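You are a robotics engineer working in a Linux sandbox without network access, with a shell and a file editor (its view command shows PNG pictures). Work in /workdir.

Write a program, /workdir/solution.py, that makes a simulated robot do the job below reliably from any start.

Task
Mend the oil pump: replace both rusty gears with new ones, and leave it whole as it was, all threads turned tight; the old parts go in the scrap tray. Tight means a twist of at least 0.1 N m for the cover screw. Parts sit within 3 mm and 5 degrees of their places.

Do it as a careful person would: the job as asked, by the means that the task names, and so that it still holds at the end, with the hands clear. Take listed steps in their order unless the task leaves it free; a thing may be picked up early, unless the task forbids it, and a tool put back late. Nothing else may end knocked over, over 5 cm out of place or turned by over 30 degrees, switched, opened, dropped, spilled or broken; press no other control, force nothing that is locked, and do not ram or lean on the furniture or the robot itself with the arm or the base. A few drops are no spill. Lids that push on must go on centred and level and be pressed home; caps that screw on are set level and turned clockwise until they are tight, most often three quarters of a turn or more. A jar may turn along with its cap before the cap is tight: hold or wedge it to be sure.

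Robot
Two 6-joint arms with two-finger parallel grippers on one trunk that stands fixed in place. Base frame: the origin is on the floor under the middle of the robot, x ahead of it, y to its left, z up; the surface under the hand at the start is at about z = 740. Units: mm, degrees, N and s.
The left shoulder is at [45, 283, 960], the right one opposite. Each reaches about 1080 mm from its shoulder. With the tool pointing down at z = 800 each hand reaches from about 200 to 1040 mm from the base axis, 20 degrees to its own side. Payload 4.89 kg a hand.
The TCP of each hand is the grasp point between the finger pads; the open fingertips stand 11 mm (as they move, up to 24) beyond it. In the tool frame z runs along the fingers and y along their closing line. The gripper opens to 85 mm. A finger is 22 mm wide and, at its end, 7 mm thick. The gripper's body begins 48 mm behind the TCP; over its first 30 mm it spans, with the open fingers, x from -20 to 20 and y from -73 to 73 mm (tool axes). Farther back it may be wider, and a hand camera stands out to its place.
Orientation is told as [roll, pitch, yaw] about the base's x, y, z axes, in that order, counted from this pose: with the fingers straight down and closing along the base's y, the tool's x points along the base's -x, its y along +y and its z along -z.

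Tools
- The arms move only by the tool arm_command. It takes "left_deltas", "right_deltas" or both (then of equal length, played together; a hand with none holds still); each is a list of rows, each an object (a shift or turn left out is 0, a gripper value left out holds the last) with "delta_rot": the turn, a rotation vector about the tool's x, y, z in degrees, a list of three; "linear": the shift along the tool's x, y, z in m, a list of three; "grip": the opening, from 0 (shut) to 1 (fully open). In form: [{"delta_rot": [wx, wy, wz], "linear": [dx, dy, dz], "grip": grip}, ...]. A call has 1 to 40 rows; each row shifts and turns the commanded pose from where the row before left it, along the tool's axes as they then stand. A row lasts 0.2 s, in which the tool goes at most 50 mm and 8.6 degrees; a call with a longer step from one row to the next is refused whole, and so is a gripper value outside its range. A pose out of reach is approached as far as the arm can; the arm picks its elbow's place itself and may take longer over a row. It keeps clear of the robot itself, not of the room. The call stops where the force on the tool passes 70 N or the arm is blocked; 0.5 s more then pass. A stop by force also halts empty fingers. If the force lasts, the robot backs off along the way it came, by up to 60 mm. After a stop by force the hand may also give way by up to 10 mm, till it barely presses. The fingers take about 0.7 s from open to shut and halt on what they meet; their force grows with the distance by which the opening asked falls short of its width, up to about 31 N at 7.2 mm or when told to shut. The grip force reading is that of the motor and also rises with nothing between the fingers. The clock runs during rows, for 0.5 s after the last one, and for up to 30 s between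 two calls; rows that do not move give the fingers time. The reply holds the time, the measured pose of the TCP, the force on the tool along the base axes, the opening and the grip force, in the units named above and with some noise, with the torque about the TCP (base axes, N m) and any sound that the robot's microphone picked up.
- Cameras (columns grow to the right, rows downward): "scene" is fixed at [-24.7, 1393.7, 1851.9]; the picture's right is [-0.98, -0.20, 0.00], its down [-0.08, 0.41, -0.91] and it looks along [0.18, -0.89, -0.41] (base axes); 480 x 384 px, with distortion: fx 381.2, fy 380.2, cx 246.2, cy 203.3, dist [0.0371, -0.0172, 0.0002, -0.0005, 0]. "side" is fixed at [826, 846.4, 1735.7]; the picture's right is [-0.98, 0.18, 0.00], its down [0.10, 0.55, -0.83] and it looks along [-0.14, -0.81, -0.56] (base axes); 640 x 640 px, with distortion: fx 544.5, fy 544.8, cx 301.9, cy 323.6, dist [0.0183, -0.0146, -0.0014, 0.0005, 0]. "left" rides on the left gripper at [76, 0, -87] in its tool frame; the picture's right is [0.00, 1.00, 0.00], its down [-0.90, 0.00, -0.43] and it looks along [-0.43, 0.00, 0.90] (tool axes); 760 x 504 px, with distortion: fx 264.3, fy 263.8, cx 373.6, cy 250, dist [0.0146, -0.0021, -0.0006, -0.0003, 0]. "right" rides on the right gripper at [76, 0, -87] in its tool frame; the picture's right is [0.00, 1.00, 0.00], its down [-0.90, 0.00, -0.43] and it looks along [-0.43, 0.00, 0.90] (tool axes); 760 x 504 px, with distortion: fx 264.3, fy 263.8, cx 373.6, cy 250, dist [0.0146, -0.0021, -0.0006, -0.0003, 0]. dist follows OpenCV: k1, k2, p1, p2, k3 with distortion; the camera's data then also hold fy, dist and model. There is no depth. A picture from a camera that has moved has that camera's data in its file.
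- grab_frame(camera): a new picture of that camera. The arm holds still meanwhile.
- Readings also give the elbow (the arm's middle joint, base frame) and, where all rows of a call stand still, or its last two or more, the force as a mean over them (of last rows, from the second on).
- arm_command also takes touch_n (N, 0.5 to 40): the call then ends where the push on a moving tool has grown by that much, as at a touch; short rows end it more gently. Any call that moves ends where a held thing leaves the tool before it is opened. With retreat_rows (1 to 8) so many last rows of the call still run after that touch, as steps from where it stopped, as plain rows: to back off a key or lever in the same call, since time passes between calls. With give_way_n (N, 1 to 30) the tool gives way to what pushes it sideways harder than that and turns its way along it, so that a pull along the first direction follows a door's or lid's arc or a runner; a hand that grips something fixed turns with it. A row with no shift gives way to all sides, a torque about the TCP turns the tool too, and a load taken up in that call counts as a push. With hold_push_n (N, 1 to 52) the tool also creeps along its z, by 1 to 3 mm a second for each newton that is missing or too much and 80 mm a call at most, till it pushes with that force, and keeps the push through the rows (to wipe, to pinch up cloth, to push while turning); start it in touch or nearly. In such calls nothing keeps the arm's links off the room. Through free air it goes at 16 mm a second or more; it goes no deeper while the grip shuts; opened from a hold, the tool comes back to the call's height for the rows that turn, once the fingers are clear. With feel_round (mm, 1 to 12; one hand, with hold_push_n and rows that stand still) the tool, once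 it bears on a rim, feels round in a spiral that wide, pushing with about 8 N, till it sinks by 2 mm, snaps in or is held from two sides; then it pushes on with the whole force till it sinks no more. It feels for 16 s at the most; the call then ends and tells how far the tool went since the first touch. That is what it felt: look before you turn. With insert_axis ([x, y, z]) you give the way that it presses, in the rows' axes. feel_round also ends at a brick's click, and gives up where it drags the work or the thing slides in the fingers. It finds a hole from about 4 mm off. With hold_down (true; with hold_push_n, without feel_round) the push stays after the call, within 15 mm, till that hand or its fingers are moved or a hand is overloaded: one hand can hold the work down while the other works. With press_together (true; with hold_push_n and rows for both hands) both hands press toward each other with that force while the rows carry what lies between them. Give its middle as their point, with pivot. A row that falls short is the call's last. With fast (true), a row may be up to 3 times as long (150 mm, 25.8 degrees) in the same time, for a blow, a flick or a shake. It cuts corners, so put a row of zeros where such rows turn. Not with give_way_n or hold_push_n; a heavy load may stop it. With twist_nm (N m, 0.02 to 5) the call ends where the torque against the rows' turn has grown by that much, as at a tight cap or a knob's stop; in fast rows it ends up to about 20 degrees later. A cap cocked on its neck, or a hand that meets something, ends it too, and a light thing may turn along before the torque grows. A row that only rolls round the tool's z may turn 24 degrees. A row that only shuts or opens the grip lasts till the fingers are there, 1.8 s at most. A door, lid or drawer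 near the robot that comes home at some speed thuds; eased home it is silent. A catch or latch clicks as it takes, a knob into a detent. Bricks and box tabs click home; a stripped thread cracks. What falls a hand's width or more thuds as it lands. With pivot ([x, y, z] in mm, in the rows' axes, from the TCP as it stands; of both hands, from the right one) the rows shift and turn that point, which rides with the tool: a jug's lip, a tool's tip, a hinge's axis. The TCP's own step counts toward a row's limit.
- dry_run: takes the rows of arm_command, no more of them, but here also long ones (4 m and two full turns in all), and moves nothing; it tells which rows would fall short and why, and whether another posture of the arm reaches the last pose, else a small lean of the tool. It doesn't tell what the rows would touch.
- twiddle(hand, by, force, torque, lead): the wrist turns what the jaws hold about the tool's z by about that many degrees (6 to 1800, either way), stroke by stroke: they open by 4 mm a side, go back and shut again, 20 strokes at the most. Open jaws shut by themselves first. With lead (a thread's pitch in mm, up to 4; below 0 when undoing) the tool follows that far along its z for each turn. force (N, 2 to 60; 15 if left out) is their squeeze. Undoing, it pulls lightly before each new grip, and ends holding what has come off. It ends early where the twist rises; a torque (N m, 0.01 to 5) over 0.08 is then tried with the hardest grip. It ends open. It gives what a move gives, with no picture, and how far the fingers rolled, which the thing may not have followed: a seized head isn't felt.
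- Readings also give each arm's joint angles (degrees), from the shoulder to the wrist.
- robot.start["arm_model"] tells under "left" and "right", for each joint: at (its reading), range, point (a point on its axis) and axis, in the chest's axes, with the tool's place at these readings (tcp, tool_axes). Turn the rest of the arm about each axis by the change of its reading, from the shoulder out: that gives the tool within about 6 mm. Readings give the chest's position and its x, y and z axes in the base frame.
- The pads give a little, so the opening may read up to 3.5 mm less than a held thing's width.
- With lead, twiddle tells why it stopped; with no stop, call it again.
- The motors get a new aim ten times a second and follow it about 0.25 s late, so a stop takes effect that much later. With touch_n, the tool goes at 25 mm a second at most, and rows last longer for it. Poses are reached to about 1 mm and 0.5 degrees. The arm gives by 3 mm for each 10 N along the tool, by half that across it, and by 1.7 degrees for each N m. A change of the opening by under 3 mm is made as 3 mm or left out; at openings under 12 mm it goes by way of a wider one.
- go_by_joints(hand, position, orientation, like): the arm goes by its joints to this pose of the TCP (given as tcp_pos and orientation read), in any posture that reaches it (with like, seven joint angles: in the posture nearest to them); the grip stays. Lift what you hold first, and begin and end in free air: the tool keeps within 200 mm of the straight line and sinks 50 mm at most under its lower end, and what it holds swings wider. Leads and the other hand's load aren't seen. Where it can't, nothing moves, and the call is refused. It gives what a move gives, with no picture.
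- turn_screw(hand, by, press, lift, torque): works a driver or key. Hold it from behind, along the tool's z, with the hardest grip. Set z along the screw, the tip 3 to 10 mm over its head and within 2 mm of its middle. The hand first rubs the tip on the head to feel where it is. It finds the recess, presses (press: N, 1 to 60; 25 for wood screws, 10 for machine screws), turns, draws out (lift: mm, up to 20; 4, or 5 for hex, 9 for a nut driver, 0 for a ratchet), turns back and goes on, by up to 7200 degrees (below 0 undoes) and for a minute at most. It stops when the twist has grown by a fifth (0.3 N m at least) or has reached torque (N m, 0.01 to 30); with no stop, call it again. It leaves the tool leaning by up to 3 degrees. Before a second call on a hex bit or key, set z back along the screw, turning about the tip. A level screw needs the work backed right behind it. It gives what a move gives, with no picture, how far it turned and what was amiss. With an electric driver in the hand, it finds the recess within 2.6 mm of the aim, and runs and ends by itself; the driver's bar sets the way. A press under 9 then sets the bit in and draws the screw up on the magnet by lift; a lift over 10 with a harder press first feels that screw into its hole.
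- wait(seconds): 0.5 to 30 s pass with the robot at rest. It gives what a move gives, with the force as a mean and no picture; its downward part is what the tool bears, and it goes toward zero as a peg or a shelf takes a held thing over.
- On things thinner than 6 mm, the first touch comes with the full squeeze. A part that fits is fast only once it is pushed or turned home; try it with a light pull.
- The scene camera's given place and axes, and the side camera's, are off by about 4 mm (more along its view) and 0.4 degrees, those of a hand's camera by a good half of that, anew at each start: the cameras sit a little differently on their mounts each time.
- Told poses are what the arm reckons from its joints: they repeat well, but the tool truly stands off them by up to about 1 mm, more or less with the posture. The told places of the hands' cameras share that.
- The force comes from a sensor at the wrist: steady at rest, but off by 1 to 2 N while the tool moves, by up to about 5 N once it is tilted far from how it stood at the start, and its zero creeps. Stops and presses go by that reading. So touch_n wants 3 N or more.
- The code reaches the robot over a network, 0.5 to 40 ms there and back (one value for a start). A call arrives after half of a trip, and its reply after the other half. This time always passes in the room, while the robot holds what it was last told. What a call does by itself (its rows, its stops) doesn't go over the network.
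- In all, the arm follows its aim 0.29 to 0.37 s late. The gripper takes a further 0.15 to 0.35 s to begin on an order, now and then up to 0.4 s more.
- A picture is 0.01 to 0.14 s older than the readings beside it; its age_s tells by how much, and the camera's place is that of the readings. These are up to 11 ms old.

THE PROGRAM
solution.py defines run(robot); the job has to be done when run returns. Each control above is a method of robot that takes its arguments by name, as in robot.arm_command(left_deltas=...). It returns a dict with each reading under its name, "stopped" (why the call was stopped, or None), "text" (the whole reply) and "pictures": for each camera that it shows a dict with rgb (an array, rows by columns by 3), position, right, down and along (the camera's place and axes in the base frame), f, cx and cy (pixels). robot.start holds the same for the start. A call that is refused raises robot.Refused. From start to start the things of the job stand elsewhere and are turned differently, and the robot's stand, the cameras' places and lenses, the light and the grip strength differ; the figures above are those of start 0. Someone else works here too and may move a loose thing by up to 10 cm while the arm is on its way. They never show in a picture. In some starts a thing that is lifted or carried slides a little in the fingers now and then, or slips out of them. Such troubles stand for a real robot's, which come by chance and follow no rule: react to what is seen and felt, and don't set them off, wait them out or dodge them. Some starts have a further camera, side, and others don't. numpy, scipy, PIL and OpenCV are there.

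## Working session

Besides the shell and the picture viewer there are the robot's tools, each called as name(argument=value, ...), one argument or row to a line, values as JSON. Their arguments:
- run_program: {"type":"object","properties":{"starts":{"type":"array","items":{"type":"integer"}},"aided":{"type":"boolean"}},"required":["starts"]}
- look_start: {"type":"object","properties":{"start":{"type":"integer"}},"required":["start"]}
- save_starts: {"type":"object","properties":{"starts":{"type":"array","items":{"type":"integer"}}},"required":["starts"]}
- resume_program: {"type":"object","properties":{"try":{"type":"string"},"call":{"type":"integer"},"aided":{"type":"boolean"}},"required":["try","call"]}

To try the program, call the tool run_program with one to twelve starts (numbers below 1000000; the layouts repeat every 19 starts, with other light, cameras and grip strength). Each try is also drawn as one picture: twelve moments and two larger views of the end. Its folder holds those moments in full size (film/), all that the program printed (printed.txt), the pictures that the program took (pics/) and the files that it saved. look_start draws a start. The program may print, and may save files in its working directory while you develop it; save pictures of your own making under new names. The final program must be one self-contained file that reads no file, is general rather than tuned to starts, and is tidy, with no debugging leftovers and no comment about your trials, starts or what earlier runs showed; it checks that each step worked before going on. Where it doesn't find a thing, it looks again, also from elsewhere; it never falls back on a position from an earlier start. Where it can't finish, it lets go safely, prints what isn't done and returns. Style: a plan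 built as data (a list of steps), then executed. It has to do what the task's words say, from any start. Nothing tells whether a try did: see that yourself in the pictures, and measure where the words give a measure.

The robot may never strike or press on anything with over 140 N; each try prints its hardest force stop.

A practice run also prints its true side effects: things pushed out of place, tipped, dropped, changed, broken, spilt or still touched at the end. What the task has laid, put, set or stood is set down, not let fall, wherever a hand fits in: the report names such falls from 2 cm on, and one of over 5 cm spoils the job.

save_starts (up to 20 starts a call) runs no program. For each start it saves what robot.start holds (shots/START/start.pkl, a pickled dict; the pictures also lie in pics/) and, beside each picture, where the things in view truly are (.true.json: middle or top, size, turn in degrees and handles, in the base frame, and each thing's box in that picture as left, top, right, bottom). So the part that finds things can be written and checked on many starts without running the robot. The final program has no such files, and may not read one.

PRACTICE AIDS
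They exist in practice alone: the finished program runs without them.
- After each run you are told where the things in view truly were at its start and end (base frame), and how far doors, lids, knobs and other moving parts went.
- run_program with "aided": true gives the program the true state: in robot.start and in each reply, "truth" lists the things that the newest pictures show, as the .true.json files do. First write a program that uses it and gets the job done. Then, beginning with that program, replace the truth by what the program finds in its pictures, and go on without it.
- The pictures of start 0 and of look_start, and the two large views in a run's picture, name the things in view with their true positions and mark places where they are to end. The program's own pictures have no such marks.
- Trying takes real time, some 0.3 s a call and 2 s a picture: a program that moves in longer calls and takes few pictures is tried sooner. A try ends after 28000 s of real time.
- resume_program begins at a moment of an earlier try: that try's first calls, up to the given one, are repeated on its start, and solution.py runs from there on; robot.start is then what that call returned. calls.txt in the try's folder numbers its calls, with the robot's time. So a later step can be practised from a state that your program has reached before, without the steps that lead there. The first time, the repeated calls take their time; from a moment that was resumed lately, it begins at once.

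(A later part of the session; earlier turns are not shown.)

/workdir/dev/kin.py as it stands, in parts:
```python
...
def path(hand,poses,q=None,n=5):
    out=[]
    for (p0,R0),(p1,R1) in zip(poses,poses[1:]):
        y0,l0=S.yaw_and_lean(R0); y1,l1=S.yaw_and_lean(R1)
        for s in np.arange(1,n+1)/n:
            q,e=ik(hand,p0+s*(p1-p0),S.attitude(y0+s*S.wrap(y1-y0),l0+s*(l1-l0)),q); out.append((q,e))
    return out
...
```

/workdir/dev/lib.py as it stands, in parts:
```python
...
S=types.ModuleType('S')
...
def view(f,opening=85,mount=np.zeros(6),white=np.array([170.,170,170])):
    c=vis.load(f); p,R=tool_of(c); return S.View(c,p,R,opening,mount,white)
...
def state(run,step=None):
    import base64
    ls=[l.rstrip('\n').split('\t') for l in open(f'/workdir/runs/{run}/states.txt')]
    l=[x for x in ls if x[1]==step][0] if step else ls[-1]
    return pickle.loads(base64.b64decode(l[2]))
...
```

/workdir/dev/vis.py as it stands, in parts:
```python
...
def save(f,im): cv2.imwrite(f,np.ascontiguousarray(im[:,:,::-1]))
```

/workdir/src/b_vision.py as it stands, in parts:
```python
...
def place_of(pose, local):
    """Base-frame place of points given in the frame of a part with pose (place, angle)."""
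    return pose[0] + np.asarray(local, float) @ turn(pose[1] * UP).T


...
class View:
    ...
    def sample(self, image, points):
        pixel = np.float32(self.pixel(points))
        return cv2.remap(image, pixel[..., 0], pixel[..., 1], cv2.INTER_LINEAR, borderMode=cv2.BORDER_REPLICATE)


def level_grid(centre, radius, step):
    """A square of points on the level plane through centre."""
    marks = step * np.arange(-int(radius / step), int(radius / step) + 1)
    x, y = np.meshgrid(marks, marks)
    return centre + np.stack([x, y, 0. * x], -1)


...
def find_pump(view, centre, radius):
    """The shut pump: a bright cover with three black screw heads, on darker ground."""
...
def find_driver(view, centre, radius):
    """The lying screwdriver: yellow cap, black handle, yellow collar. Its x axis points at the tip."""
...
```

View /tmp/m.png

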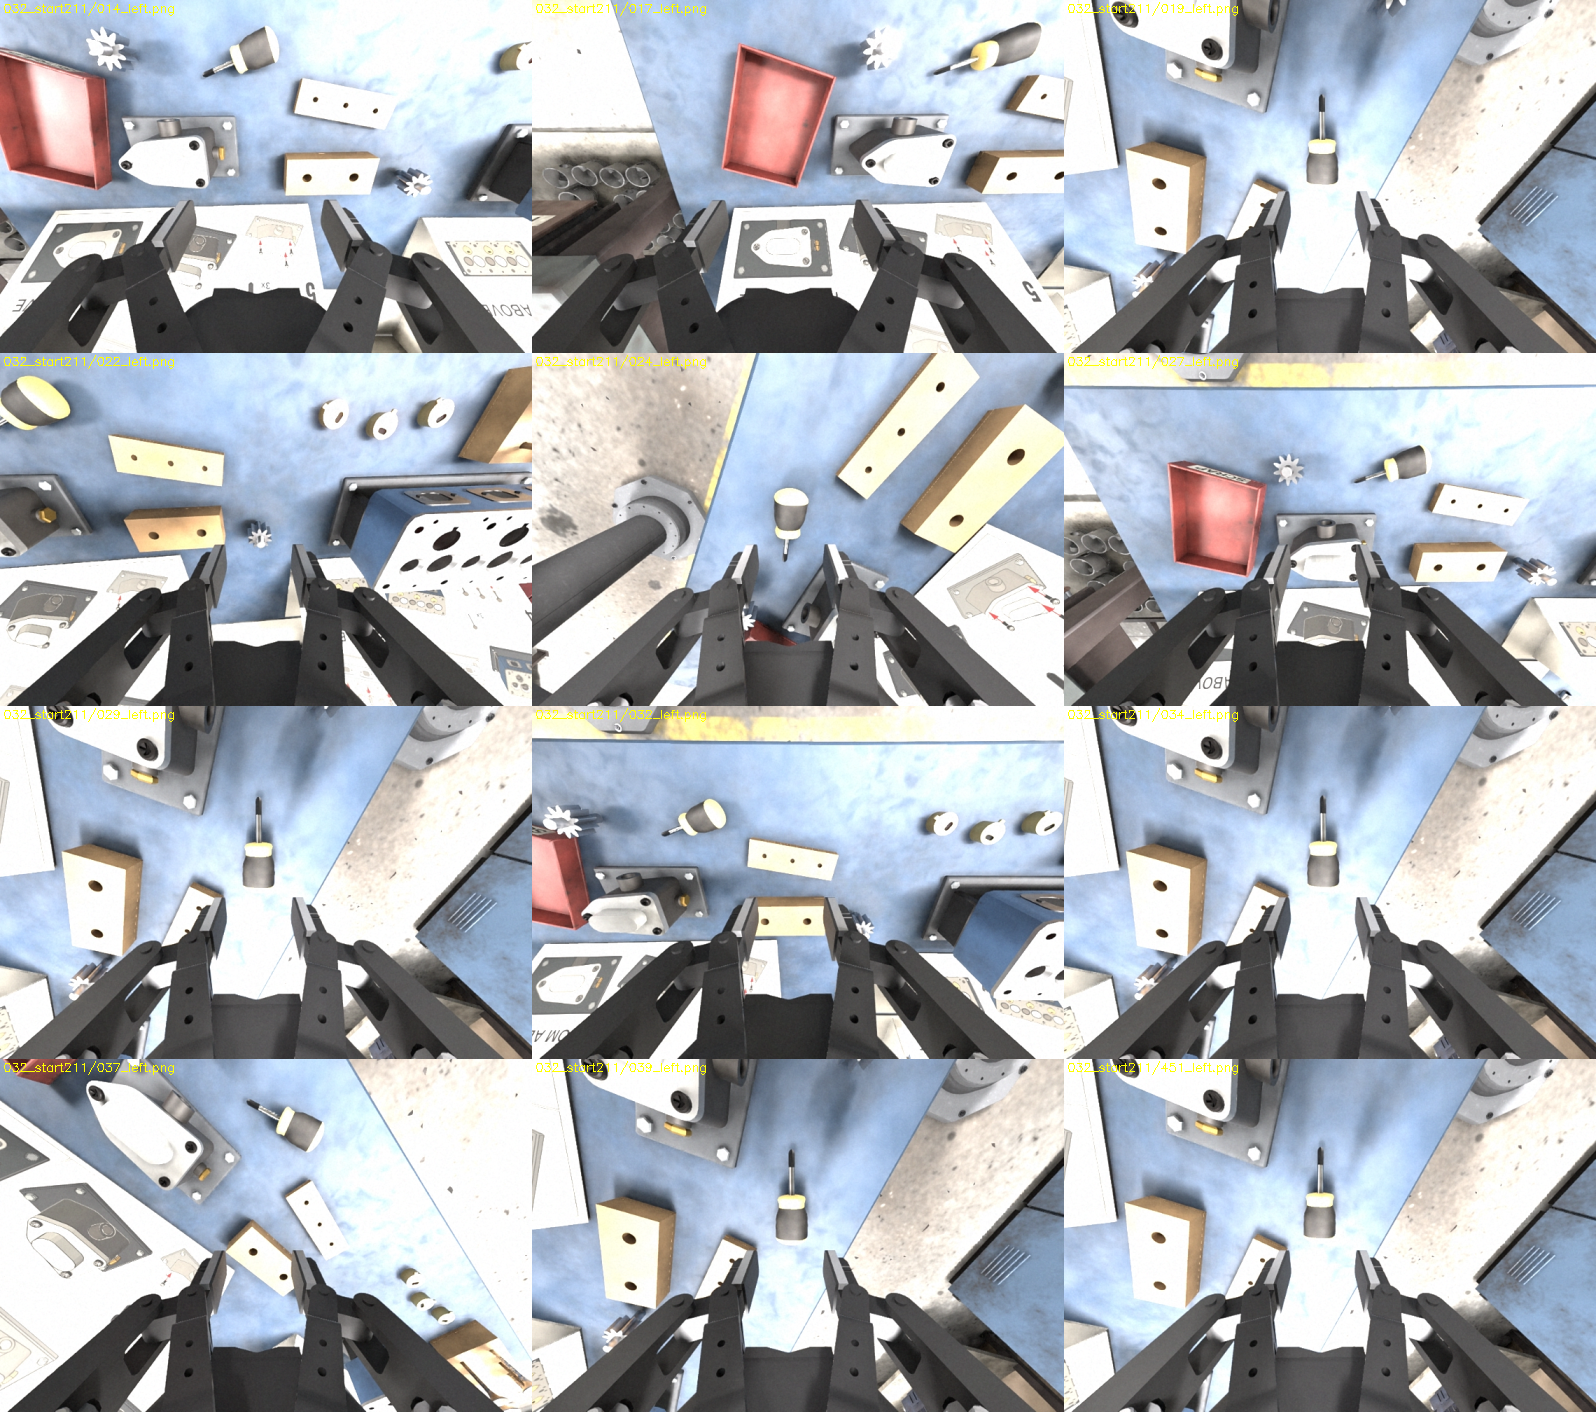

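View /tmp/m2.png

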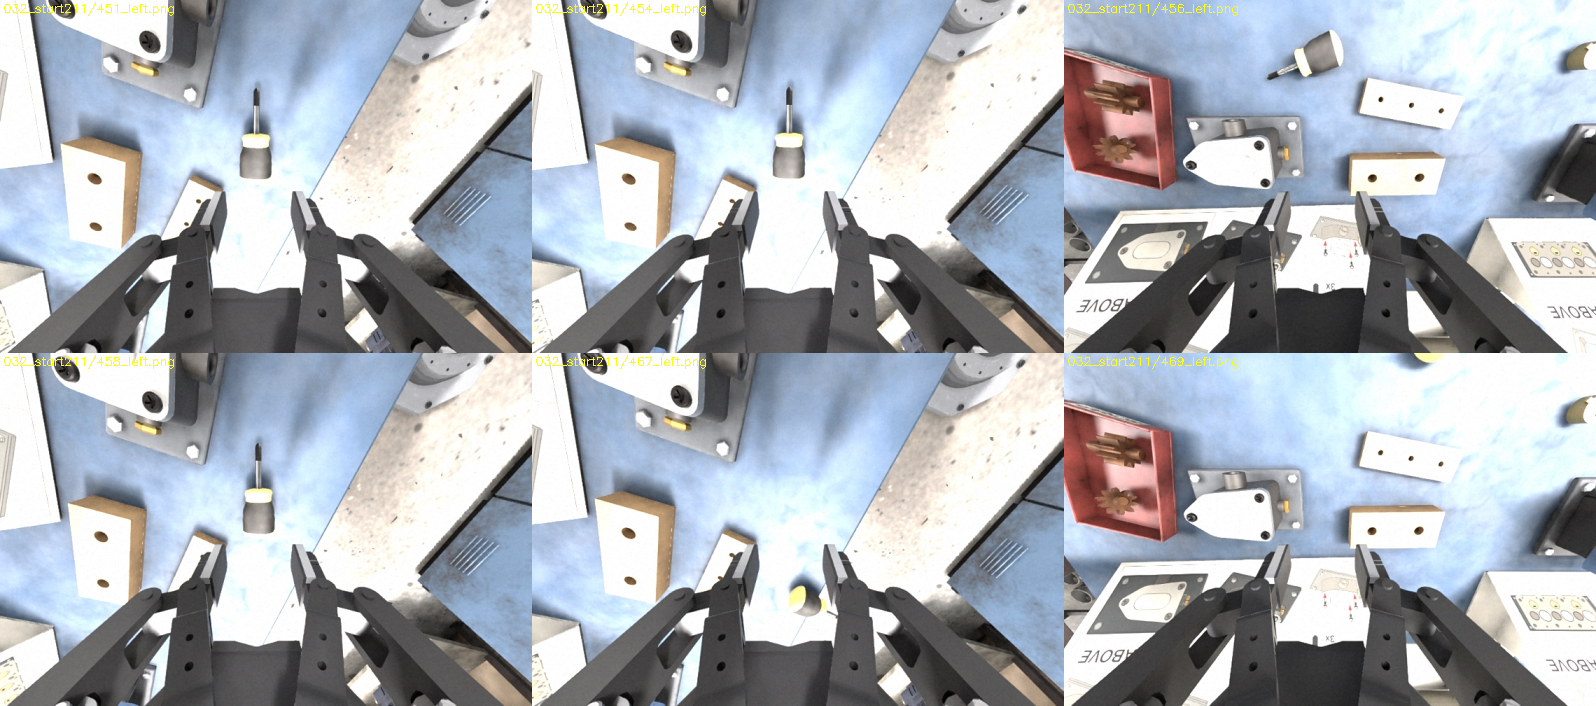

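```bash
cd /workdir && cat dev/lib.py; cat dev/log.py | head -60; ls dev; cat runs/032_start211/pics/451_left.json; cat dev/hook.py
```

```text
import sys,glob,json,time,types,pickle
import numpy as np, cv2
sys.path.insert(0,'/workdir/dev')
import vis
np.set_printoptions(precision=2,suppress=True,linewidth=200)
S=types.ModuleType('S')
exec(''.join(open(f).read() for f in sorted(glob.glob('/workdir/src/[a-z]_*.py'))),S.__dict__)
CR=np.array([0,1,0.]); 
def tool_of(c):
    M=np.column_stack([c['right'],c['down'],c['along']])
    a=np.radians(25.5); Mt=np.array([[0,-np.cos(a),-np.sin(a)],[1,0,0],[0,-np.sin(a),np.cos(a)]])
    R=M@Mt.T; return c['position']-R@[75.7,0,-87.5],R
def view(f,opening=85,mount=np.zeros(6),white=np.array([170.,170,170])):
    c=vis.load(f); p,R=tool_of(c); return S.View(c,p,R,opening,mount,white)
import log as LOG
def state(run,step=None):
    import base64
    ls=[l.rstrip('\n').split('\t') for l in open(f'/workdir/runs/{run}/states.txt')]
    l=[x for x in ls if x[1]==step][0] if step else ls[-1]
    return pickle.loads(base64.b64decode(l[2]))
def rview(run,n,st=None):
    st=st or state(run); f,last,d=LOG.pics(run)[n]
    return S.View(vis.load(f),np.array(last['left_tcp_pos']),LOG.axes(last),last['left_width'],st['mount'],st['white'])
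"""log.py RUN [n0 n1] : compact call log with the true in-hand poses"""
import sys,json,numpy as np
from scipy.spatial.transform import Rotation as Rot
np.set_printoptions(precision=1,suppress=True,linewidth=250)
def load(run): return [json.loads(l) for l in open(f'/workdir/runs/{run}/log.jsonl')]
def axes(d,h='left'): return Rot.from_euler('xyz',d[h+'_orientation'],degrees=True).as_matrix()@np.diag([-1.,1,-1])
def short(n): return {'stubby screwdriver':'drv','pump cover':'cov','cover screw':'scr','rusty gear':'old','new gear':'new'}.get(n,n)
if __name__=='__main__':
    L=load(sys.argv[1]); a=[int(x) for x in sys.argv[2:4]] or [0,9999]; last=None
    notes={}
    try:
        for l in open(f'/workdir/runs/{sys.argv[1]}/notes.txt'):
            if l[0].isdigit(): k=int(l.split()[0]); notes.setdefault(k,[]).append(l.rstrip().split(' ',1)[1].replace('np.float64','').replace('array','').replace('  ',' '))
    except FileNotFoundError: pass
    for d in L:
        if 'left_tcp_pos' in d: last=d
        if not a[0]<=d['n']<=a[1]: continue
        w='>'.join(x.split(':')[0] for x in d['where'][-5:] if x.split(':')[0] not in ('send','push','move'))
        if 'left_tcp_pos' in d:
            p,R=np.array(d['left_tcp_pos']),axes(d)
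            near=[f"{short(t[0])}{R.T@(t[1]-p)}y{t[2]:.0f}t{t[3]}" for t in d['truth'] if np.linalg.norm(t[1]-p)<60 and t[0]!='cover screw']
            print(d['n'],'%.0f'%d['t'],w[-34:],p,np.round(d['left_orientation']).astype(int),'F',np.array(d['left_ft_force']),'w',d['left_width'],d['right_width'],*near,(d.get('stopped') or '')[:90],*[t for t in d['text'] if any(k in t for k in ('leant','sound','heard','thud','click'))])
        else: print(d['n'],'   pic',w[-30:])
        for x in notes.get(d['n'],[]): print('      #',x)
def pics(run):
    import glob
    fs=[f for f in sorted(glob.glob(f'/workdir/runs/{run}/pics/*.png'),key=lambda f:int(f.split('/')[-1].split('_')[0])) if not f.split('/')[-1].startswith('000')]
    L=load(run); out=[]; last=None
    g=[]
    for d in L:
        if 'left_tcp_pos' in d: last=d
        if d['call']=='grab_frame': g.append((d,last))
    fs=fs[-len(g):]
    return {d['n']:(f,last,d) for f,(d,last) in zip(fs,g)}
base.py
build.py
e1.py
e10.py
e11.py
e12.py
e13.py
e14.py
e15.py
e2.py
e3.py
e4.py
e5.py
e6.py
e7.py
e8.py
e9.py
ed.py
feel.py
gear.py
h.py
hook.py
kin.py
lib.py
log.py
mont.py
s1.py
show.py
t_driver.py
t_gear.py
t_land.py
t_lying.py
t_misc.py
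t_rust.py
t_slide.py
t_tight.py
t_topple.py
vis.py
x1.py
x_drop.py
x_torque.py
{"position": [725.1, 18.2, 938.4], "right": [-0.9096, 0.4154, 0.0071], "down": [0.3777, 0.8199, 0.4304], "along": [0.1729, 0.3941, -0.9027], "f": 264.3, "cx": 373.6, "cy": 250.0, "fy": 263.8, "dist": [0.0146, -0.0021, -0.0006, -0.0003, 0], "model": "radial", "age_s": 0.048}
# ---- development harness
import json as _json, pickle as _pickle, time as _time, base64 as _b64, traceback as _tb, sys as _sys
np.set_printoptions(precision=2, suppress=True, linewidth=200)
class _Spy:
    def __init__(s, robot):
        s._r, s.start, s.Refused, s.n, s.log, s.step = robot, robot.start, robot.Refused, _FIRST, open('log.jsonl', 'w'), ''
    def __getattr__(s, name):
        f = getattr(s._r, name)
        def call(**kw):
            s.n += 1
            r = f(**kw)
            fr = _sys._getframe(1); chain = []
            while fr and fr.f_code.co_name not in ('do_step', '_do', 'run'):
                chain.append('%s:%d' % (fr.f_code.co_name, fr.f_lineno)); fr = fr.f_back
            d = {k: v for k, v in r.items() if k not in ('pictures', 'text', 'truth') and not k.startswith('chest')}
            d['truth'] = [(t['name'], t['centre'], t['yaw'], t['tilt']) for t in r.get('truth', []) if 'centre' in t and 'yaw' in t and any(w in t['name'] for w in ('gear', 'cover', 'driver', 'tray', 'block'))]
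            d.update(n=s.n, call=name, step=s.step, where=chain[::-1], text=[l for l in r.get('text', '').split('\n') if not l.startswith(('left', 'right', 'chest', 't:'))])
            s.log.write(_json.dumps(d, default=lambda o: np.asarray(o).tolist()) + '\n'); s.log.flush()
            return r
        return call
def _state(job):
    d = {k: v for k, v in job.__dict__.items() if k not in ('robot', 'arms', 'left', 'right', 'view')}
    d = {k: (('Hold', v.__dict__) if isinstance(v, Hold) else v) for k, v in d.items()}
    d['_arms'] = [(a.taken, a.least) for a in (job.left, job.right)]
    return _b64.b64encode(_pickle.dumps(d)).decode()
_do = do_step
def do_step(job, what, *rest):
    job.robot.step = what; n0 = job.robot.n
    open('states.txt', 'a').write('%d\t%s\t%s\n' % (n0, what, _state(job)))
    bad = _do(job, what, *rest)
    if bad: print('   at call %d t %.0f' % (job.robot.n, job.arms.reading['t'])); note('TROUBLE', what, str(bad))
    return bad
def note(*a):
    open('notes.txt', 'a').write('%d ' % _spy.n + ' '.join(('%.2f' % x if isinstance(x, float) else str(x)) for x in a) + '\n')
def _wrap(name):
    f = globals()[name]
    def g(*a, **k):
        r = f(*a, **k); note(name, *(r if isinstance(r, tuple) else (r,))); return r
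    globals()[name] = g
for _n in _WATCH: _wrap(_n)
_feel = Stroker.feel
def _f(s):
    _feel(s); note('feel z', s.height, 'screw', s.screw[:2], 'tip', s.tip, 'F', s.arm.force, 'twist', s.arm.twist, 'w', s.arm.width, (s.job.arms.reading['stopped'] or '')[:30])
Stroker.feel = _f
_run, _init = run, Job.__init__
def _i(s, robot):
    _init(s, robot)
    if _STATE:
        for k, v in _pickle.loads(_b64.b64decode(_STATE)).items():
            if isinstance(v, tuple) and isinstance(v[0], str) and v[0] == 'Hold':
                h = Hold.__new__(Hold); h.__dict__.update(v[1]); v = h
            setattr(s, k, v)
        (s.left.taken, s.left.least), (s.right.taken, s.right.least) = s.__dict__.pop('_arms')
Job.__init__ = _i
def run(robot):
    global _spy
    _spy = _Spy(robot); t0 = _time.time()
    names = [p[0] for p in PLAN]
    PLAN[:] = PLAN[:names.index(_TO) + 1 if _TO else None]
    def once(i):
        step = PLAN[i]
        def skip(job, *a): PLAN[i] = step
        return (step[0], skip)
    for i in range(names.index(_FROM) if _FROM else 0): PLAN[i] = once(i)
    try: _run(_spy)
    except Exception: _tb.print_exc(file=_sys.stdout)
    print('calls %d real %.0f s' % (_spy.n, _time.time() - t0))
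```

```bash
cd /workdir && cat dev/t_driver.py; cat dev/vis.py | head -30; nproc; ls runs | wc -l; ls runs/*/log.jsonl | wc -l; cat > /tmp/w.py <<'EOF'
import sys; sys.path.insert(0,'/workdir/dev')
from lib import *
import os
for r in sorted(glob.glob('/workdir/runs/*/states.txt')):
    run=r.split('/')[-2]
    try: st=state(run)
    except Exception as e: continue
    if run[:3]>='025': print(run, st['white'], end=' | ')
EOF
python3 /tmp/w.py
```

```text
import sys; sys.path.insert(0,'/workdir/dev')
from lib import *
from multiprocessing import Pool
def job(a):
    run,n=a; f,last,d=LOG.pics(run)[n]; v=rview(run,n)
    t=[t for t in d['truth'] if 'driver' in t[0]]
    if not t: return
    t=t[0]; c=np.array([t[1][0],t[1][1],757.])
    if abs(t[1][2]-757)>6: return
    s,p=S.find_driver(v,c,110.)
    # flipped
    of=S.find
    S.find=lambda view,sc,size,centre,radius: S.search(view,sc,size,centre,40.,t[2]+180+np.arange(-15,16,3),1.)
    s2,p2=S.find_driver(v,c,110.); S.find=of
    return run[4:],n,d['where'][-2][:8],'%.2f flip %.2f'%(s,s2),(p[0]-c)@S.turn(t[2]*S.UP),round(S.wrap(p[1]-t[2]))
A=[]
for r in sorted(glob.glob('/workdir/runs/'+(sys.argv[1] if len(sys.argv)>1 else '022')+'*')):
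    r=r.split('/')[-1]
    A+=[(r,n) for n,(f,l,d) in LOG.pics(r).items() if any(w.startswith(('pick_up_driver','put_driver')) for w in d['where'])][:3]
for x in Pool(8).map(job,A):
    if x: print(*x)
import numpy as np, cv2, json
def load(f):
    d=json.load(open(f[:-4]+'.json'))
    d={k:(np.array(v) if isinstance(v,list) else v) for k,v in d.items()}
    d['rgb']=cv2.imread(f)[:,:,::-1].copy(); return d
def project(c,P):
    P=np.asarray(P,float)-c['position']
    z=P@c['along']; x=P@c['right']/z; y=P@c['down']/z
    k1,k2,p1,p2,k3=c['dist']; r=x*x+y*y; g=1+r*(k1+r*(k2+r*k3))
    xd=x*g+2*p1*x*y+p2*(r+2*x*x); yd=y*g+p1*(r+2*y*y)+2*p2*x*y
    return np.stack([c['f']*xd+c['cx'],c['fy']*yd+c['cy']],-1)
def ortho(c,o,yaw,z,w,h,res):
    a=np.radians(yaw); ex=np.array([np.cos(a),np.sin(a),0]); ey=np.array([np.sin(a),-np.cos(a),0])
    U,V=np.meshgrid(np.arange(-w/2,w/2,res),np.arange(-h/2,h/2,res))
    P=np.array([o[0],o[1],z])+U[...,None]*ex+V[...,None]*ey
    m=project(c,P).astype(np.float32)
    return cv2.remap(c['rgb'],m[...,0],m[...,1],cv2.INTER_CUBIC)
def grid(im,w,h,res,step=10):
    im=(255*(im/255.)**0.7).astype(np.uint8).copy()
    for u in range(-int(w/2//step)*step,int(w/2)+1,step):
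        for v in range(-int(h/2//step)*step,int(h/2)+1,step):
            cv2.drawMarker(im,(int(round((u+w/2)/res)),int(round((v+h/2)/res))),(0,255,0) if u and v else (255,0,0),cv2.MARKER_CROSS,5)
    return im
def save(f,im): cv2.imwrite(f,np.ascontiguousarray(im[:,:,::-1]))
2
96
63
025_start114 [155.8 155.7 155.3] | 025_start115 [136.9 134.1 131.4] | 025_start116 [136.2 148.6 163.1] | 025_start117 [142.3 143.7 146.1] | 025_start118 [169.1 172.8 184.5] | 025_start119 [147.7 168.1 185. ] | 025_start120 [146.6 145.4 148.6] | 025_start121 [183.4 163.6 156.7] | 025_start122 [169.6 171.9 174.6] | 025_start123 [209.5 203.6 204. ] | 025_start124 [157.7 151.  148.1] | 025_start125 [134.3 129.7 126.7] | 026_start116 [136.2 148.6 163.1] | 027_start120 [146.6 145.4 148.6] | 028_start115 [137.6 134.8 132.1] | 028_start116 [136.2 148.6 163.1] | 028_start118 [169.1 172.8 184.5] | 028_start121 [183.3 163.2 156.3] | 028_start123 [210.1 204.2 204.7] | 028_start126 [158.  159.1 157.9] | 028_start127 [166.8 164.6 164.5] | 028_start128 [178.9 175.4 179.5] | 028_start129 [191.6 185.6 184.5] | 028_start130 [160.  160.  158.2] | 028_start131 [220.7 224.1 227.9] | 028_start132 [173.  171.8 166.8] | 029_start144 [157.1 150.1 146.3] | 029_start145 [155.6 159.8 171.2] | 029_start146 [155.9 154.9 155.5] | 029_start147 [164.1 160.3 153.6] | 029_start148 [183.2 181.8 184.9] | 029_start149 [185.8 183.1 186.3] | 029_start150 [187.3 178.6 173.4] | 029_start151 [156.8 162.6 165.5] | 029_start152 [166.1 166.2 171.1] | 029_start153 [190.1 190.7 195.4] | 029_start154 [146.3 143.  140.2] | 029_start155 [153.7 153.  152.7] | 030_start115 [136.9 134.1 131.4] | 031_start116 [136.2 148.6 163.1] | 
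```

```bash
cd /workdir && cat > /tmp/w.py <<'EOF'
import sys; sys.path.insert(0,'/workdir/dev')
from lib import *
for r in sorted(glob.glob('/workdir/runs/032*')):
    v=view(r+'/pics/002_left.png')
    s,p=S.find_pump(v,np.array([740,20,807.]),250.)
    w=np.median(v.sample(v.rgb,S.place_of(p,S.level_grid(S.ORIGIN,14.,2.))),(0,1))
    im=v.picture['rgb']; i0=cv2.imread(r+'/pics/000_left.png')
    print(r[-3:],'%.2f'%s,w,'mean %.0f sat %.2f'%(im.mean(),(im.min(2)>250).mean()),'start mean %.0f'%i0.mean())
    if r.endswith('211'): W=w
r='/workdir/runs/032_start211/pics/'
ims=[]
for n in ('014','019','039','451','456','458','467'):
    v=view(r+n+'_left.png',47,white=W)
    s,p=S.find_driver(v,np.array([746,65,757.]),200.)
    print(n,'%.2f'%s,p)
    if n in('451','456','467'): ims.append(np.hstack([v.picture['rgb'],np.uint8(255*np.dstack([v.yellow,v.black,v.blue]))]))
vis.save('/tmp/m.png',np.vstack(ims))
EOF
python3 /tmp/w.py
```

```text
200 0.51 [185.4 178.9 176.1] mean 99 sat 0.00 start mean 94
201 0.46 [141.  139.  138.5] mean 89 sat 0.00 start mean 92
202 0.51 [198.1 199.5 199.8] mean 110 sat 0.00 start mean 114
203 0.46 [133.7 128.  124.8] mean 81 sat 0.00 start mean 77
204 0.55 [209.7 215.2 222.9] mean 109 sat 0.00 start mean 99
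205 0.52 [179.5 186.8 197.6] mean 103 sat 0.00 start mean 106
206 0.52 [175.2 168.2 171.6] mean 92 sat 0.00 start mean 89
207 0.53 [181.7 173.7 167.5] mean 90 sat 0.00 start mean 86
208 0.48 [143.  142.3 139.8] mean 86 sat 0.00 start mean 89
209 0.53 [205.2 199.6 197.7] mean 108 sat 0.00 start mean 97
210 0.51 [172.9 172.3 172.1] mean 99 sat 0.00 start mean 92
211 0.44 [254.3 254.3 254.4] mean 178 sat 0.22 start mean 183
014 0.36 (array([744.6,  63. , 757. ]), np.float64(-116.0))
019 0.46 (array([746.6,  61. , 757. ]), np.float64(-115.0))
039 0.55 (array([746.6,  60.8, 757. ]), np.float64(-115.0))
451 0.46 (array([748. ,  57.8, 757. ]), np.float64(-116.0))
456 0.43 (array([745.4,  58.6, 757. ]), np.float64(-116.0))
458 0.49 (array([748. ,  57.6, 757. ]), np.float64(-116.0))
467 0.41 (array([800.8, 185. , 757. ]), np.float64(-49.0))
```

View /tmp/m.png

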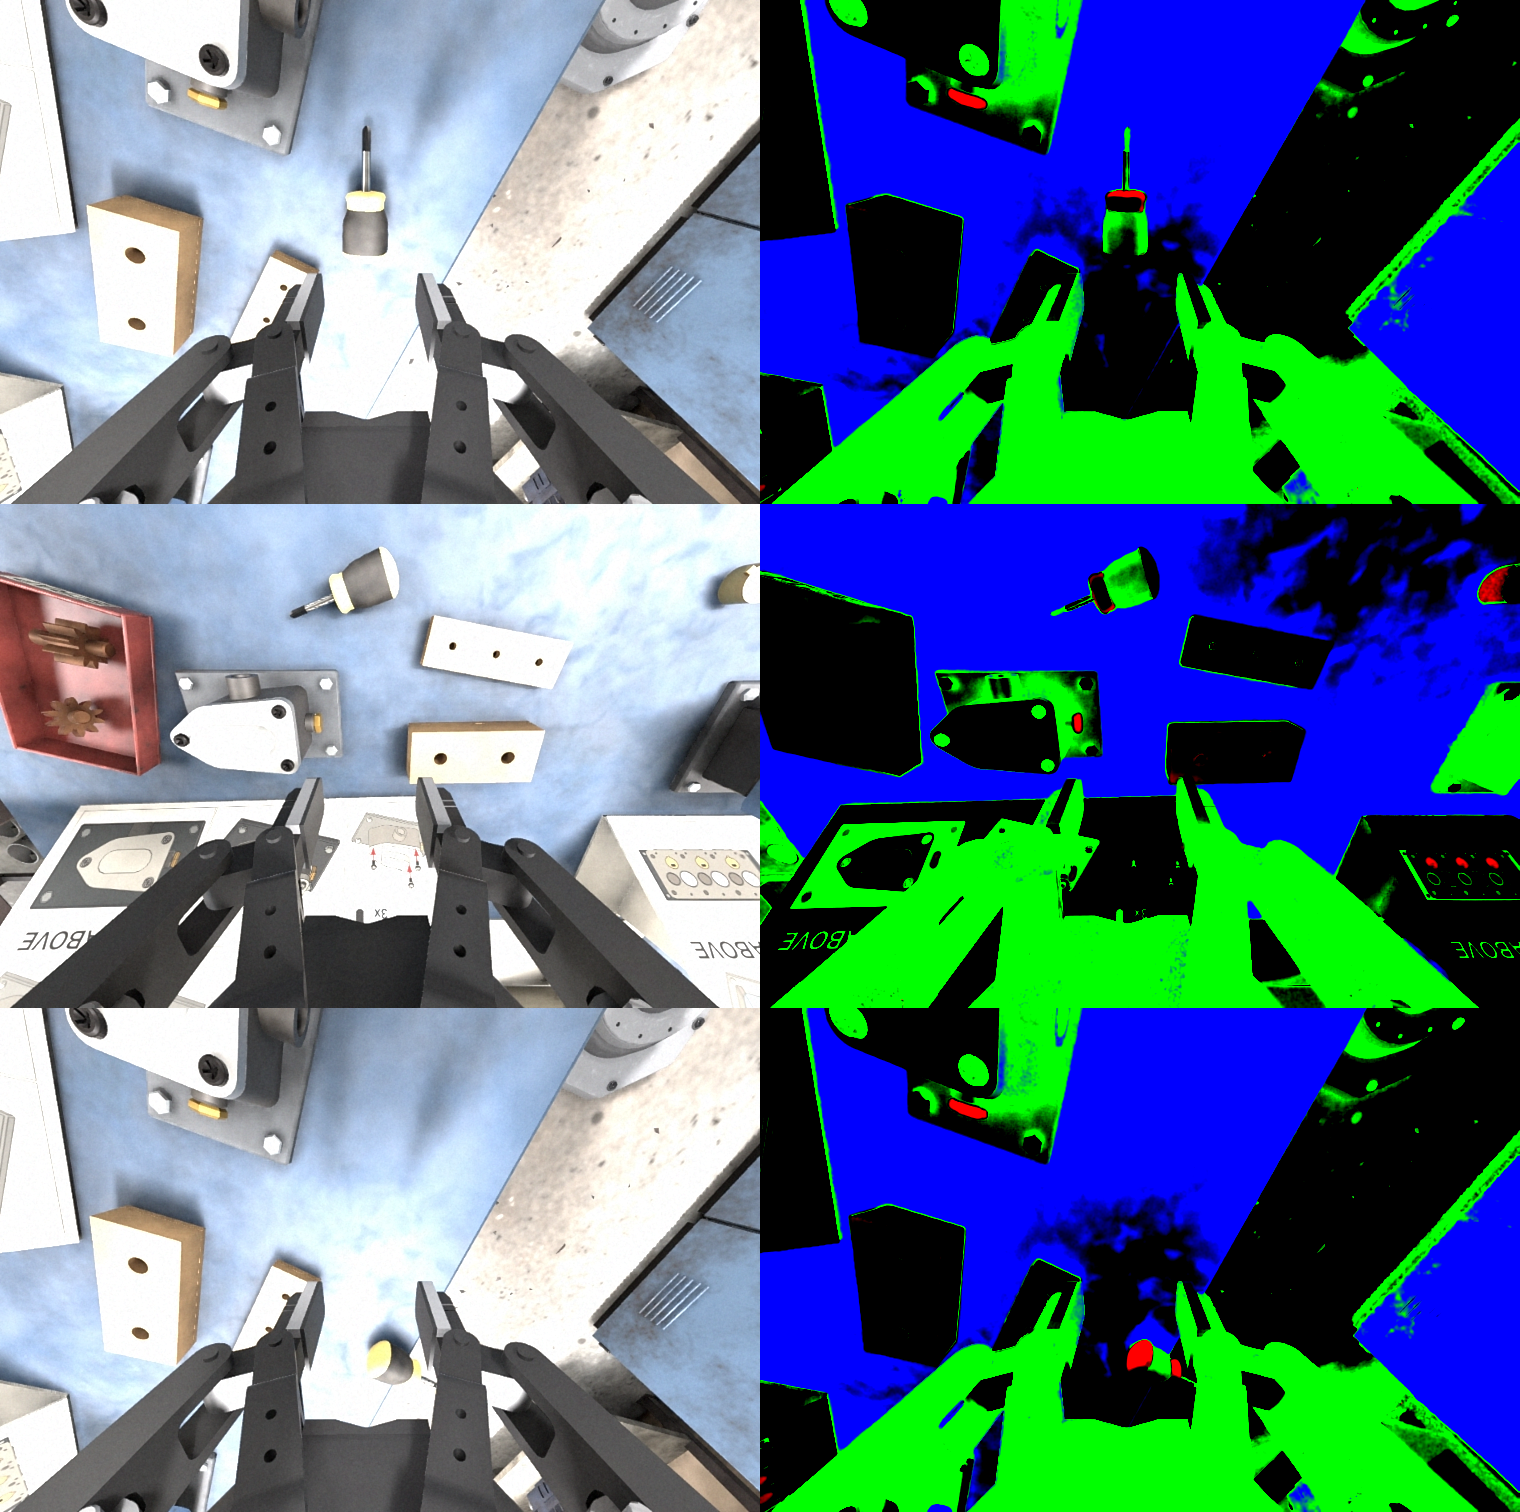

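save_starts(
  starts=[300,301,302,303,304,305,306,307,308,309,310,311,312,313,314,315,316,317,318,319],
)

```text
shots/300: start.pkl, pics/000_scene.true.json, pics/000_right.true.json, pics/000_left.true.json, pics/000_side.true.json
shots/301: start.pkl, pics/000_scene.true.json, pics/000_right.true.json, pics/000_left.true.json, pics/000_side.true.json
shots/302: start.pkl, pics/000_scene.true.json, pics/000_right.true.json, pics/000_left.true.json, pics/000_side.true.json
shots/303: start.pkl, pics/000_scene.true.json, pics/000_right.true.json, pics/000_left.true.json, pics/000_side.true.json
shots/304: start.pkl, pics/000_scene.true.json, pics/000_right.true.json, pics/000_left.true.json, pics/000_side.true.json
shots/305: start.pkl, pics/000_scene.true.json, pics/000_right.true.json, pics/000_left.true.json, pics/000_side.true.json
shots/306: start.pkl, pics/000_scene.true.json, pics/000_right.true.json, pics/000_left.true.json, pics/000_side.true.json
shots/307: start.pkl, pics/000_scene.true.json, pics/000_right.true.json, pics/000_left.true.json, pics/000_side.true.json
shots/308: start.pkl, pics/000_scene.true.json, pics/000_right.true.json, pics/000_left.true.json, pics/000_side.true.json
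shots/309: start.pkl, pics/000_scene.true.json, pics/000_right.true.json, pics/000_left.true.json, pics/000_side.true.json
shots/310: start.pkl, pics/000_scene.true.json, pics/000_right.true.json, pics/000_left.true.json, pics/000_side.true.json
shots/311: start.pkl, pics/000_scene.true.json, pics/000_right.true.json, pics/000_left.true.json, pics/000_side.true.json
shots/312: start.pkl, pics/000_scene.true.json, pics/000_right.true.json, pics/000_left.true.json, pics/000_side.true.json
shots/313: start.pkl, pics/000_scene.true.json, pics/000_right.true.json, pics/000_left.true.json, pics/000_side.true.json
shots/314: start.pkl, pics/000_scene.true.json, pics/000_right.true.json, pics/000_left.true.json, pics/000_side.true.json
shots/315: start.pkl, pics/000_scene.true.json, pics/000_right.true.json, pics/000_left.true.json, pics/000_side.true.json
shots/316: start.pkl, pics/000_scene.true.json, pics/000_right.true.json, pics/000_left.true.json, pics/000_side.true.json
shots/317: start.pkl, pics/000_scene.true.json, pics/000_right.true.json, pics/000_left.true.json, pics/000_side.true.json
shots/318: start.pkl, pics/000_scene.true.json, pics/000_right.true.json, pics/000_left.true.json, pics/000_side.true.json
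shots/319: start.pkl, pics/000_scene.true.json, pics/000_right.true.json, pics/000_left.true.json, pics/000_side.true.json
```

```bash
cd /workdir; ls shots | tr '\n' ' '; ls shots/300 shots/300/pics
```

```text
0 1 10 11 12 13 14 15 16 17 18 2 3 300 301 302 303 304 305 306 307 308 309 310 311 312 313 314 315 316 317 318 319 4 5 6 7 8 9 shots/300:
pics
start.pkl

shots/300/pics:
000_left.json
000_left.png
000_left.true.json
000_right.json
000_right.png
000_right.true.json
000_scene.json
000_scene.png
000_scene.true.json
000_side.json
000_side.png
000_side.true.json
```

save_starts(
  starts=[320,321,322,323,324,325,326,327,328,329,330,331,332,333,334,335,336,337,338,339],
)

```text
shots/320: start.pkl, pics/000_scene.true.json, pics/000_right.true.json, pics/000_left.true.json, pics/000_side.true.json
shots/321: start.pkl, pics/000_scene.true.json, pics/000_right.true.json, pics/000_left.true.json, pics/000_side.true.json
shots/322: start.pkl, pics/000_scene.true.json, pics/000_right.true.json, pics/000_left.true.json, pics/000_side.true.json
shots/323: start.pkl, pics/000_scene.true.json, pics/000_right.true.json, pics/000_left.true.json, pics/000_side.true.json
shots/324: start.pkl, pics/000_scene.true.json, pics/000_right.true.json, pics/000_left.true.json, pics/000_side.true.json
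shots/325: start.pkl, pics/000_scene.true.json, pics/000_right.true.json, pics/000_left.true.json, pics/000_side.true.json
shots/326: start.pkl, pics/000_scene.true.json, pics/000_right.true.json, pics/000_left.true.json, pics/000_side.true.json
shots/327: start.pkl, pics/000_scene.true.json, pics/000_right.true.json, pics/000_left.true.json, pics/000_side.true.json
shots/328: start.pkl, pics/000_scene.true.json, pics/000_right.true.json, pics/000_left.true.json, pics/000_side.true.json
shots/329: start.pkl, pics/000_scene.true.json, pics/000_right.true.json, pics/000_left.true.json, pics/000_side.true.json
shots/330: start.pkl, pics/000_scene.true.json, pics/000_right.true.json, pics/000_left.true.json, pics/000_side.true.json
shots/331: start.pkl, pics/000_scene.true.json, pics/000_right.true.json, pics/000_left.true.json, pics/000_side.true.json
shots/332: start.pkl, pics/000_scene.true.json, pics/000_right.true.json, pics/000_left.true.json, pics/000_side.true.json
shots/333: start.pkl, pics/000_scene.true.json, pics/000_right.true.json, pics/000_left.true.json, pics/000_side.true.json
shots/334: start.pkl, pics/000_scene.true.json, pics/000_right.true.json, pics/000_left.true.json, pics/000_side.true.json
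shots/335: start.pkl, pics/000_scene.true.json, pics/000_right.true.json, pics/000_left.true.json, pics/000_side.true.json
shots/336: start.pkl, pics/000_scene.true.json, pics/000_right.true.json, pics/000_left.true.json, pics/000_side.true.json
shots/337: start.pkl, pics/000_scene.true.json, pics/000_right.true.json, pics/000_left.true.json, pics/000_side.true.json
shots/338: start.pkl, pics/000_scene.true.json, pics/000_right.true.json, pics/000_left.true.json, pics/000_side.true.json
shots/339: start.pkl, pics/000_scene.true.json, pics/000_right.true.json, pics/000_left.true.json, pics/000_side.true.json
```

save_starts(
  starts=[340,341,342,343,344,345,346,347,348,349,350,351,352,353,354,355,356,357,358,359],
)

```text
shots/340: start.pkl, pics/000_scene.true.json, pics/000_right.true.json, pics/000_left.true.json, pics/000_side.true.json
shots/341: start.pkl, pics/000_scene.true.json, pics/000_right.true.json, pics/000_left.true.json, pics/000_side.true.json
shots/342: start.pkl, pics/000_scene.true.json, pics/000_right.true.json, pics/000_left.true.json, pics/000_side.true.json
shots/343: start.pkl, pics/000_scene.true.json, pics/000_right.true.json, pics/000_left.true.json, pics/000_side.true.json
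shots/344: start.pkl, pics/000_scene.true.json, pics/000_right.true.json, pics/000_left.true.json, pics/000_side.true.json
shots/345: start.pkl, pics/000_scene.true.json, pics/000_right.true.json, pics/000_left.true.json, pics/000_side.true.json
shots/346: start.pkl, pics/000_scene.true.json, pics/000_right.true.json, pics/000_left.true.json, pics/000_side.true.json
shots/347: start.pkl, pics/000_scene.true.json, pics/000_right.true.json, pics/000_left.true.json, pics/000_side.true.json
shots/348: start.pkl, pics/000_scene.true.json, pics/000_right.true.json, pics/000_left.true.json, pics/000_side.true.json
shots/349: start.pkl, pics/000_scene.true.json, pics/000_right.true.json, pics/000_left.true.json, pics/000_side.true.json
shots/350: start.pkl, pics/000_scene.true.json, pics/000_right.true.json, pics/000_left.true.json, pics/000_side.true.json
shots/351: start.pkl, pics/000_scene.true.json, pics/000_right.true.json, pics/000_left.true.json, pics/000_side.true.json
shots/352: start.pkl, pics/000_scene.true.json, pics/000_right.true.json, pics/000_left.true.json, pics/000_side.true.json
shots/353: start.pkl, pics/000_scene.true.json, pics/000_right.true.json, pics/000_left.true.json, pics/000_side.true.json
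shots/354: start.pkl, pics/000_scene.true.json, pics/000_right.true.json, pics/000_left.true.json, pics/000_side.true.json
shots/355: start.pkl, pics/000_scene.true.json, pics/000_right.true.json, pics/000_left.true.json, pics/000_side.true.json
shots/356: start.pkl, pics/000_scene.true.json, pics/000_right.true.json, pics/000_left.true.json, pics/000_side.true.json
shots/357: start.pkl, pics/000_scene.true.json, pics/000_right.true.json, pics/000_left.true.json, pics/000_side.true.json
shots/358: start.pkl, pics/000_scene.true.json, pics/000_right.true.json, pics/000_left.true.json, pics/000_side.true.json
shots/359: start.pkl, pics/000_scene.true.json, pics/000_right.true.json, pics/000_left.true.json, pics/000_side.true.json
```

save_starts(
  starts=[360,361,362,363,364,365,366,367,368,369,370,371,372,373,374,375,376,377,378,379],
)

```text
shots/360: start.pkl, pics/000_scene.true.json, pics/000_right.true.json, pics/000_left.true.json, pics/000_side.true.json
shots/361: start.pkl, pics/000_scene.true.json, pics/000_right.true.json, pics/000_left.true.json, pics/000_side.true.json
shots/362: start.pkl, pics/000_scene.true.json, pics/000_right.true.json, pics/000_left.true.json, pics/000_side.true.json
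shots/363: start.pkl, pics/000_scene.true.json, pics/000_right.true.json, pics/000_left.true.json, pics/000_side.true.json
shots/364: start.pkl, pics/000_scene.true.json, pics/000_right.true.json, pics/000_left.true.json, pics/000_side.true.json
shots/365: start.pkl, pics/000_scene.true.json, pics/000_right.true.json, pics/000_left.true.json, pics/000_side.true.json
shots/366: start.pkl, pics/000_scene.true.json, pics/000_right.true.json, pics/000_left.true.json, pics/000_side.true.json
shots/367: start.pkl, pics/000_scene.true.json, pics/000_right.true.json, pics/000_left.true.json, pics/000_side.true.json
shots/368: start.pkl, pics/000_scene.true.json, pics/000_right.true.json, pics/000_left.true.json, pics/000_side.true.json
shots/369: start.pkl, pics/000_scene.true.json, pics/000_right.true.json, pics/000_left.true.json, pics/000_side.true.json
shots/370: start.pkl, pics/000_scene.true.json, pics/000_right.true.json, pics/000_left.true.json, pics/000_side.true.json
shots/371: start.pkl, pics/000_scene.true.json, pics/000_right.true.json, pics/000_left.true.json, pics/000_side.true.json
shots/372: start.pkl, pics/000_scene.true.json, pics/000_right.true.json, pics/000_left.true.json, pics/000_side.true.json
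shots/373: start.pkl, pics/000_scene.true.json, pics/000_right.true.json, pics/000_left.true.json, pics/000_side.true.json
shots/374: start.pkl, pics/000_scene.true.json, pics/000_right.true.json, pics/000_left.true.json, pics/000_side.true.json
shots/375: start.pkl, pics/000_scene.true.json, pics/000_right.true.json, pics/000_left.true.json, pics/000_side.true.json
shots/376: start.pkl, pics/000_scene.true.json, pics/000_right.true.json, pics/000_left.true.json, pics/000_side.true.json
shots/377: start.pkl, pics/000_scene.true.json, pics/000_right.true.json, pics/000_left.true.json, pics/000_side.true.json
shots/378: start.pkl, pics/000_scene.true.json, pics/000_right.true.json, pics/000_left.true.json, pics/000_side.true.json
shots/379: start.pkl, pics/000_scene.true.json, pics/000_right.true.json, pics/000_left.true.json, pics/000_side.true.json
```

save_starts(
  starts=[380,381,382,383,384,385,386,387,388,389,390,391,392,393,394,395,396,397,398,399],
)

```text
shots/380: start.pkl, pics/000_scene.true.json, pics/000_right.true.json, pics/000_left.true.json, pics/000_side.true.json
shots/381: start.pkl, pics/000_scene.true.json, pics/000_right.true.json, pics/000_left.true.json, pics/000_side.true.json
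shots/382: start.pkl, pics/000_scene.true.json, pics/000_right.true.json, pics/000_left.true.json, pics/000_side.true.json
shots/383: start.pkl, pics/000_scene.true.json, pics/000_right.true.json, pics/000_left.true.json, pics/000_side.true.json
shots/384: start.pkl, pics/000_scene.true.json, pics/000_right.true.json, pics/000_left.true.json, pics/000_side.true.json
shots/385: start.pkl, pics/000_scene.true.json, pics/000_right.true.json, pics/000_left.true.json, pics/000_side.true.json
shots/386: start.pkl, pics/000_scene.true.json, pics/000_right.true.json, pics/000_left.true.json, pics/000_side.true.json
shots/387: start.pkl, pics/000_scene.true.json, pics/000_right.true.json, pics/000_left.true.json, pics/000_side.true.json
shots/388: start.pkl, pics/000_scene.true.json, pics/000_right.true.json, pics/000_left.true.json, pics/000_side.true.json
shots/389: start.pkl, pics/000_scene.true.json, pics/000_right.true.json, pics/000_left.true.json, pics/000_side.true.json
shots/390: start.pkl, pics/000_scene.true.json, pics/000_right.true.json, pics/000_left.true.json, pics/000_side.true.json
shots/391: start.pkl, pics/000_scene.true.json, pics/000_right.true.json, pics/000_left.true.json, pics/000_side.true.json
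shots/392: start.pkl, pics/000_scene.true.json, pics/000_right.true.json, pics/000_left.true.json, pics/000_side.true.json
shots/393: start.pkl, pics/000_scene.true.json, pics/000_right.true.json, pics/000_left.true.json, pics/000_side.true.json
shots/394: start.pkl, pics/000_scene.true.json, pics/000_right.true.json, pics/000_left.true.json, pics/000_side.true.json
shots/395: start.pkl, pics/000_scene.true.json, pics/000_right.true.json, pics/000_left.true.json, pics/000_side.true.json
shots/396: start.pkl, pics/000_scene.true.json, pics/000_right.true.json, pics/000_left.true.json, pics/000_side.true.json
shots/397: start.pkl, pics/000_scene.true.json, pics/000_right.true.json, pics/000_left.true.json, pics/000_side.true.json
shots/398: start.pkl, pics/000_scene.true.json, pics/000_right.true.json, pics/000_left.true.json, pics/000_side.true.json
shots/399: start.pkl, pics/000_scene.true.json, pics/000_right.true.json, pics/000_left.true.json, pics/000_side.true.json
```

```bash
cd /workdir && cat > dev/t_light.py <<'EOF'
import glob,cv2,numpy as np
rows=[]
seen=set()
for f in sorted(glob.glob('/workdir/shots/*/pics/000_left.png'))+sorted(glob.glob('/workdir/runs/*/pics/000_left.png')):
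    d=f.split('/')[-3]; s=int(d.split('start')[-1])
    if s in seen: continue
    seen.add(s)
    im=cv2.imread(f)[:,:,::-1].astype(float); r=cv2.imread(f.replace('left','right'))
    g=im.mean(2)
    body=im[440:490,330:430].mean((0,1))
    noise=np.std((g-cv2.GaussianBlur(g,(0,0),2))[440:490,330:430])
    sharp=np.percentile(abs(cv2.Laplacian(cv2.GaussianBlur(g,(0,0),.5),cv2.CV_64F)),99.5)/g.mean()
    rows.append((s,im.mean(),(im.min(2)>250).mean(),body.mean(),np.log(im[...,0].mean()/im[...,2].mean()),np.log(im[...,1].mean()**2/im[...,2].mean()/im[...,0].mean()),noise,sharp,r.mean()))
R=np.array(rows); print(len(R))
names='start mean sat body r/b g noise sharp right'.split()
for c in range(1,9):
    o=np.argsort(R[:,c]); print(names[c],'median %.2f'%np.median(R[:,c]),'low',[(int(R[i,0]),round(float(R[i,c]),2)) for i in o[:6]],'high',[(int(R[i,0]),round(float(R[i,c]),2)) for i in o[::-1][:10]])
EOF
python3 dev/t_light.py
```

```text
184
mean median 91.52 low [(364, 72.21), (323, 72.87), (17, 73.15), (389, 74.17), (313, 76.42), (383, 76.94)] high [(211, 182.83), (315, 138.06), (369, 129.3), (341, 128.63), (123, 120.19), (3, 115.39), (100, 114.46), (202, 114.25), (131, 112.6), (333, 108.32)]
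sat median 0.00 low [(0, 0.0), (1, 0.0), (10, 0.0), (11, 0.0), (12, 0.0), (13, 0.0)] high [(211, 0.24), (109, 0.04), (315, 0.03), (341, 0.0), (369, 0.0), (3, 0.0), (104, 0.0), (18, 0.0), (4, 0.0), (154, 0.0)]
body median 32.14 low [(383, 20.24), (323, 22.55), (364, 23.73), (389, 24.0), (203, 24.4), (17, 24.41)] high [(300, 83.25), (3, 70.91), (4, 70.09), (211, 68.21), (369, 68.16), (341, 60.7), (343, 59.87), (395, 58.62), (379, 56.29), (352, 54.25)]
r/b median 0.02 low [(119, -0.22), (116, -0.19), (305, -0.12), (205, -0.11), (16, -0.1), (396, -0.1)] high [(121, 0.19), (334, 0.18), (25, 0.18), (7, 0.14), (323, 0.14), (362, 0.13), (369, 0.12), (207, 0.12), (378, 0.12), (328, 0.11)]
g median -0.03 low [(336, -0.1), (121, -0.09), (359, -0.09), (118, -0.08), (206, -0.08), (352, -0.08)] high [(380, 0.03), (358, 0.03), (110, 0.03), (390, 0.02), (36, 0.02), (303, 0.02), (119, 0.02), (132, 0.02), (304, 0.01), (107, 0.01)]
noise median 1.73 low [(329, 0.59), (100, 0.61), (15, 0.61), (368, 0.63), (347, 0.64), (333, 0.65)] high [(4, 18.35), (104, 16.09), (379, 13.29), (343, 12.75), (369, 12.43), (395, 12.37), (3, 10.98), (102, 10.81), (300, 10.22), (345, 9.1)]
sharp median 0.51 low [(25, 0.25), (324, 0.26), (7, 0.27), (202, 0.28), (359, 0.29), (341, 0.3)] high [(361, 1.03), (345, 1.03), (310, 1.0), (20, 0.99), (391, 0.98), (204, 0.96), (304, 0.96), (390, 0.96), (104, 0.95), (119, 0.94)]
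right median 94.28 low [(11, 76.7), (9, 78.14), (118, 78.66), (382, 78.75), (389, 79.92), (25, 79.99)] high [(5, 119.68), (311, 117.33), (1, 114.72), (345, 114.54), (375, 113.31), (396, 109.77), (371, 109.11), (15, 109.05), (128, 108.94), (330, 108.85)]
```

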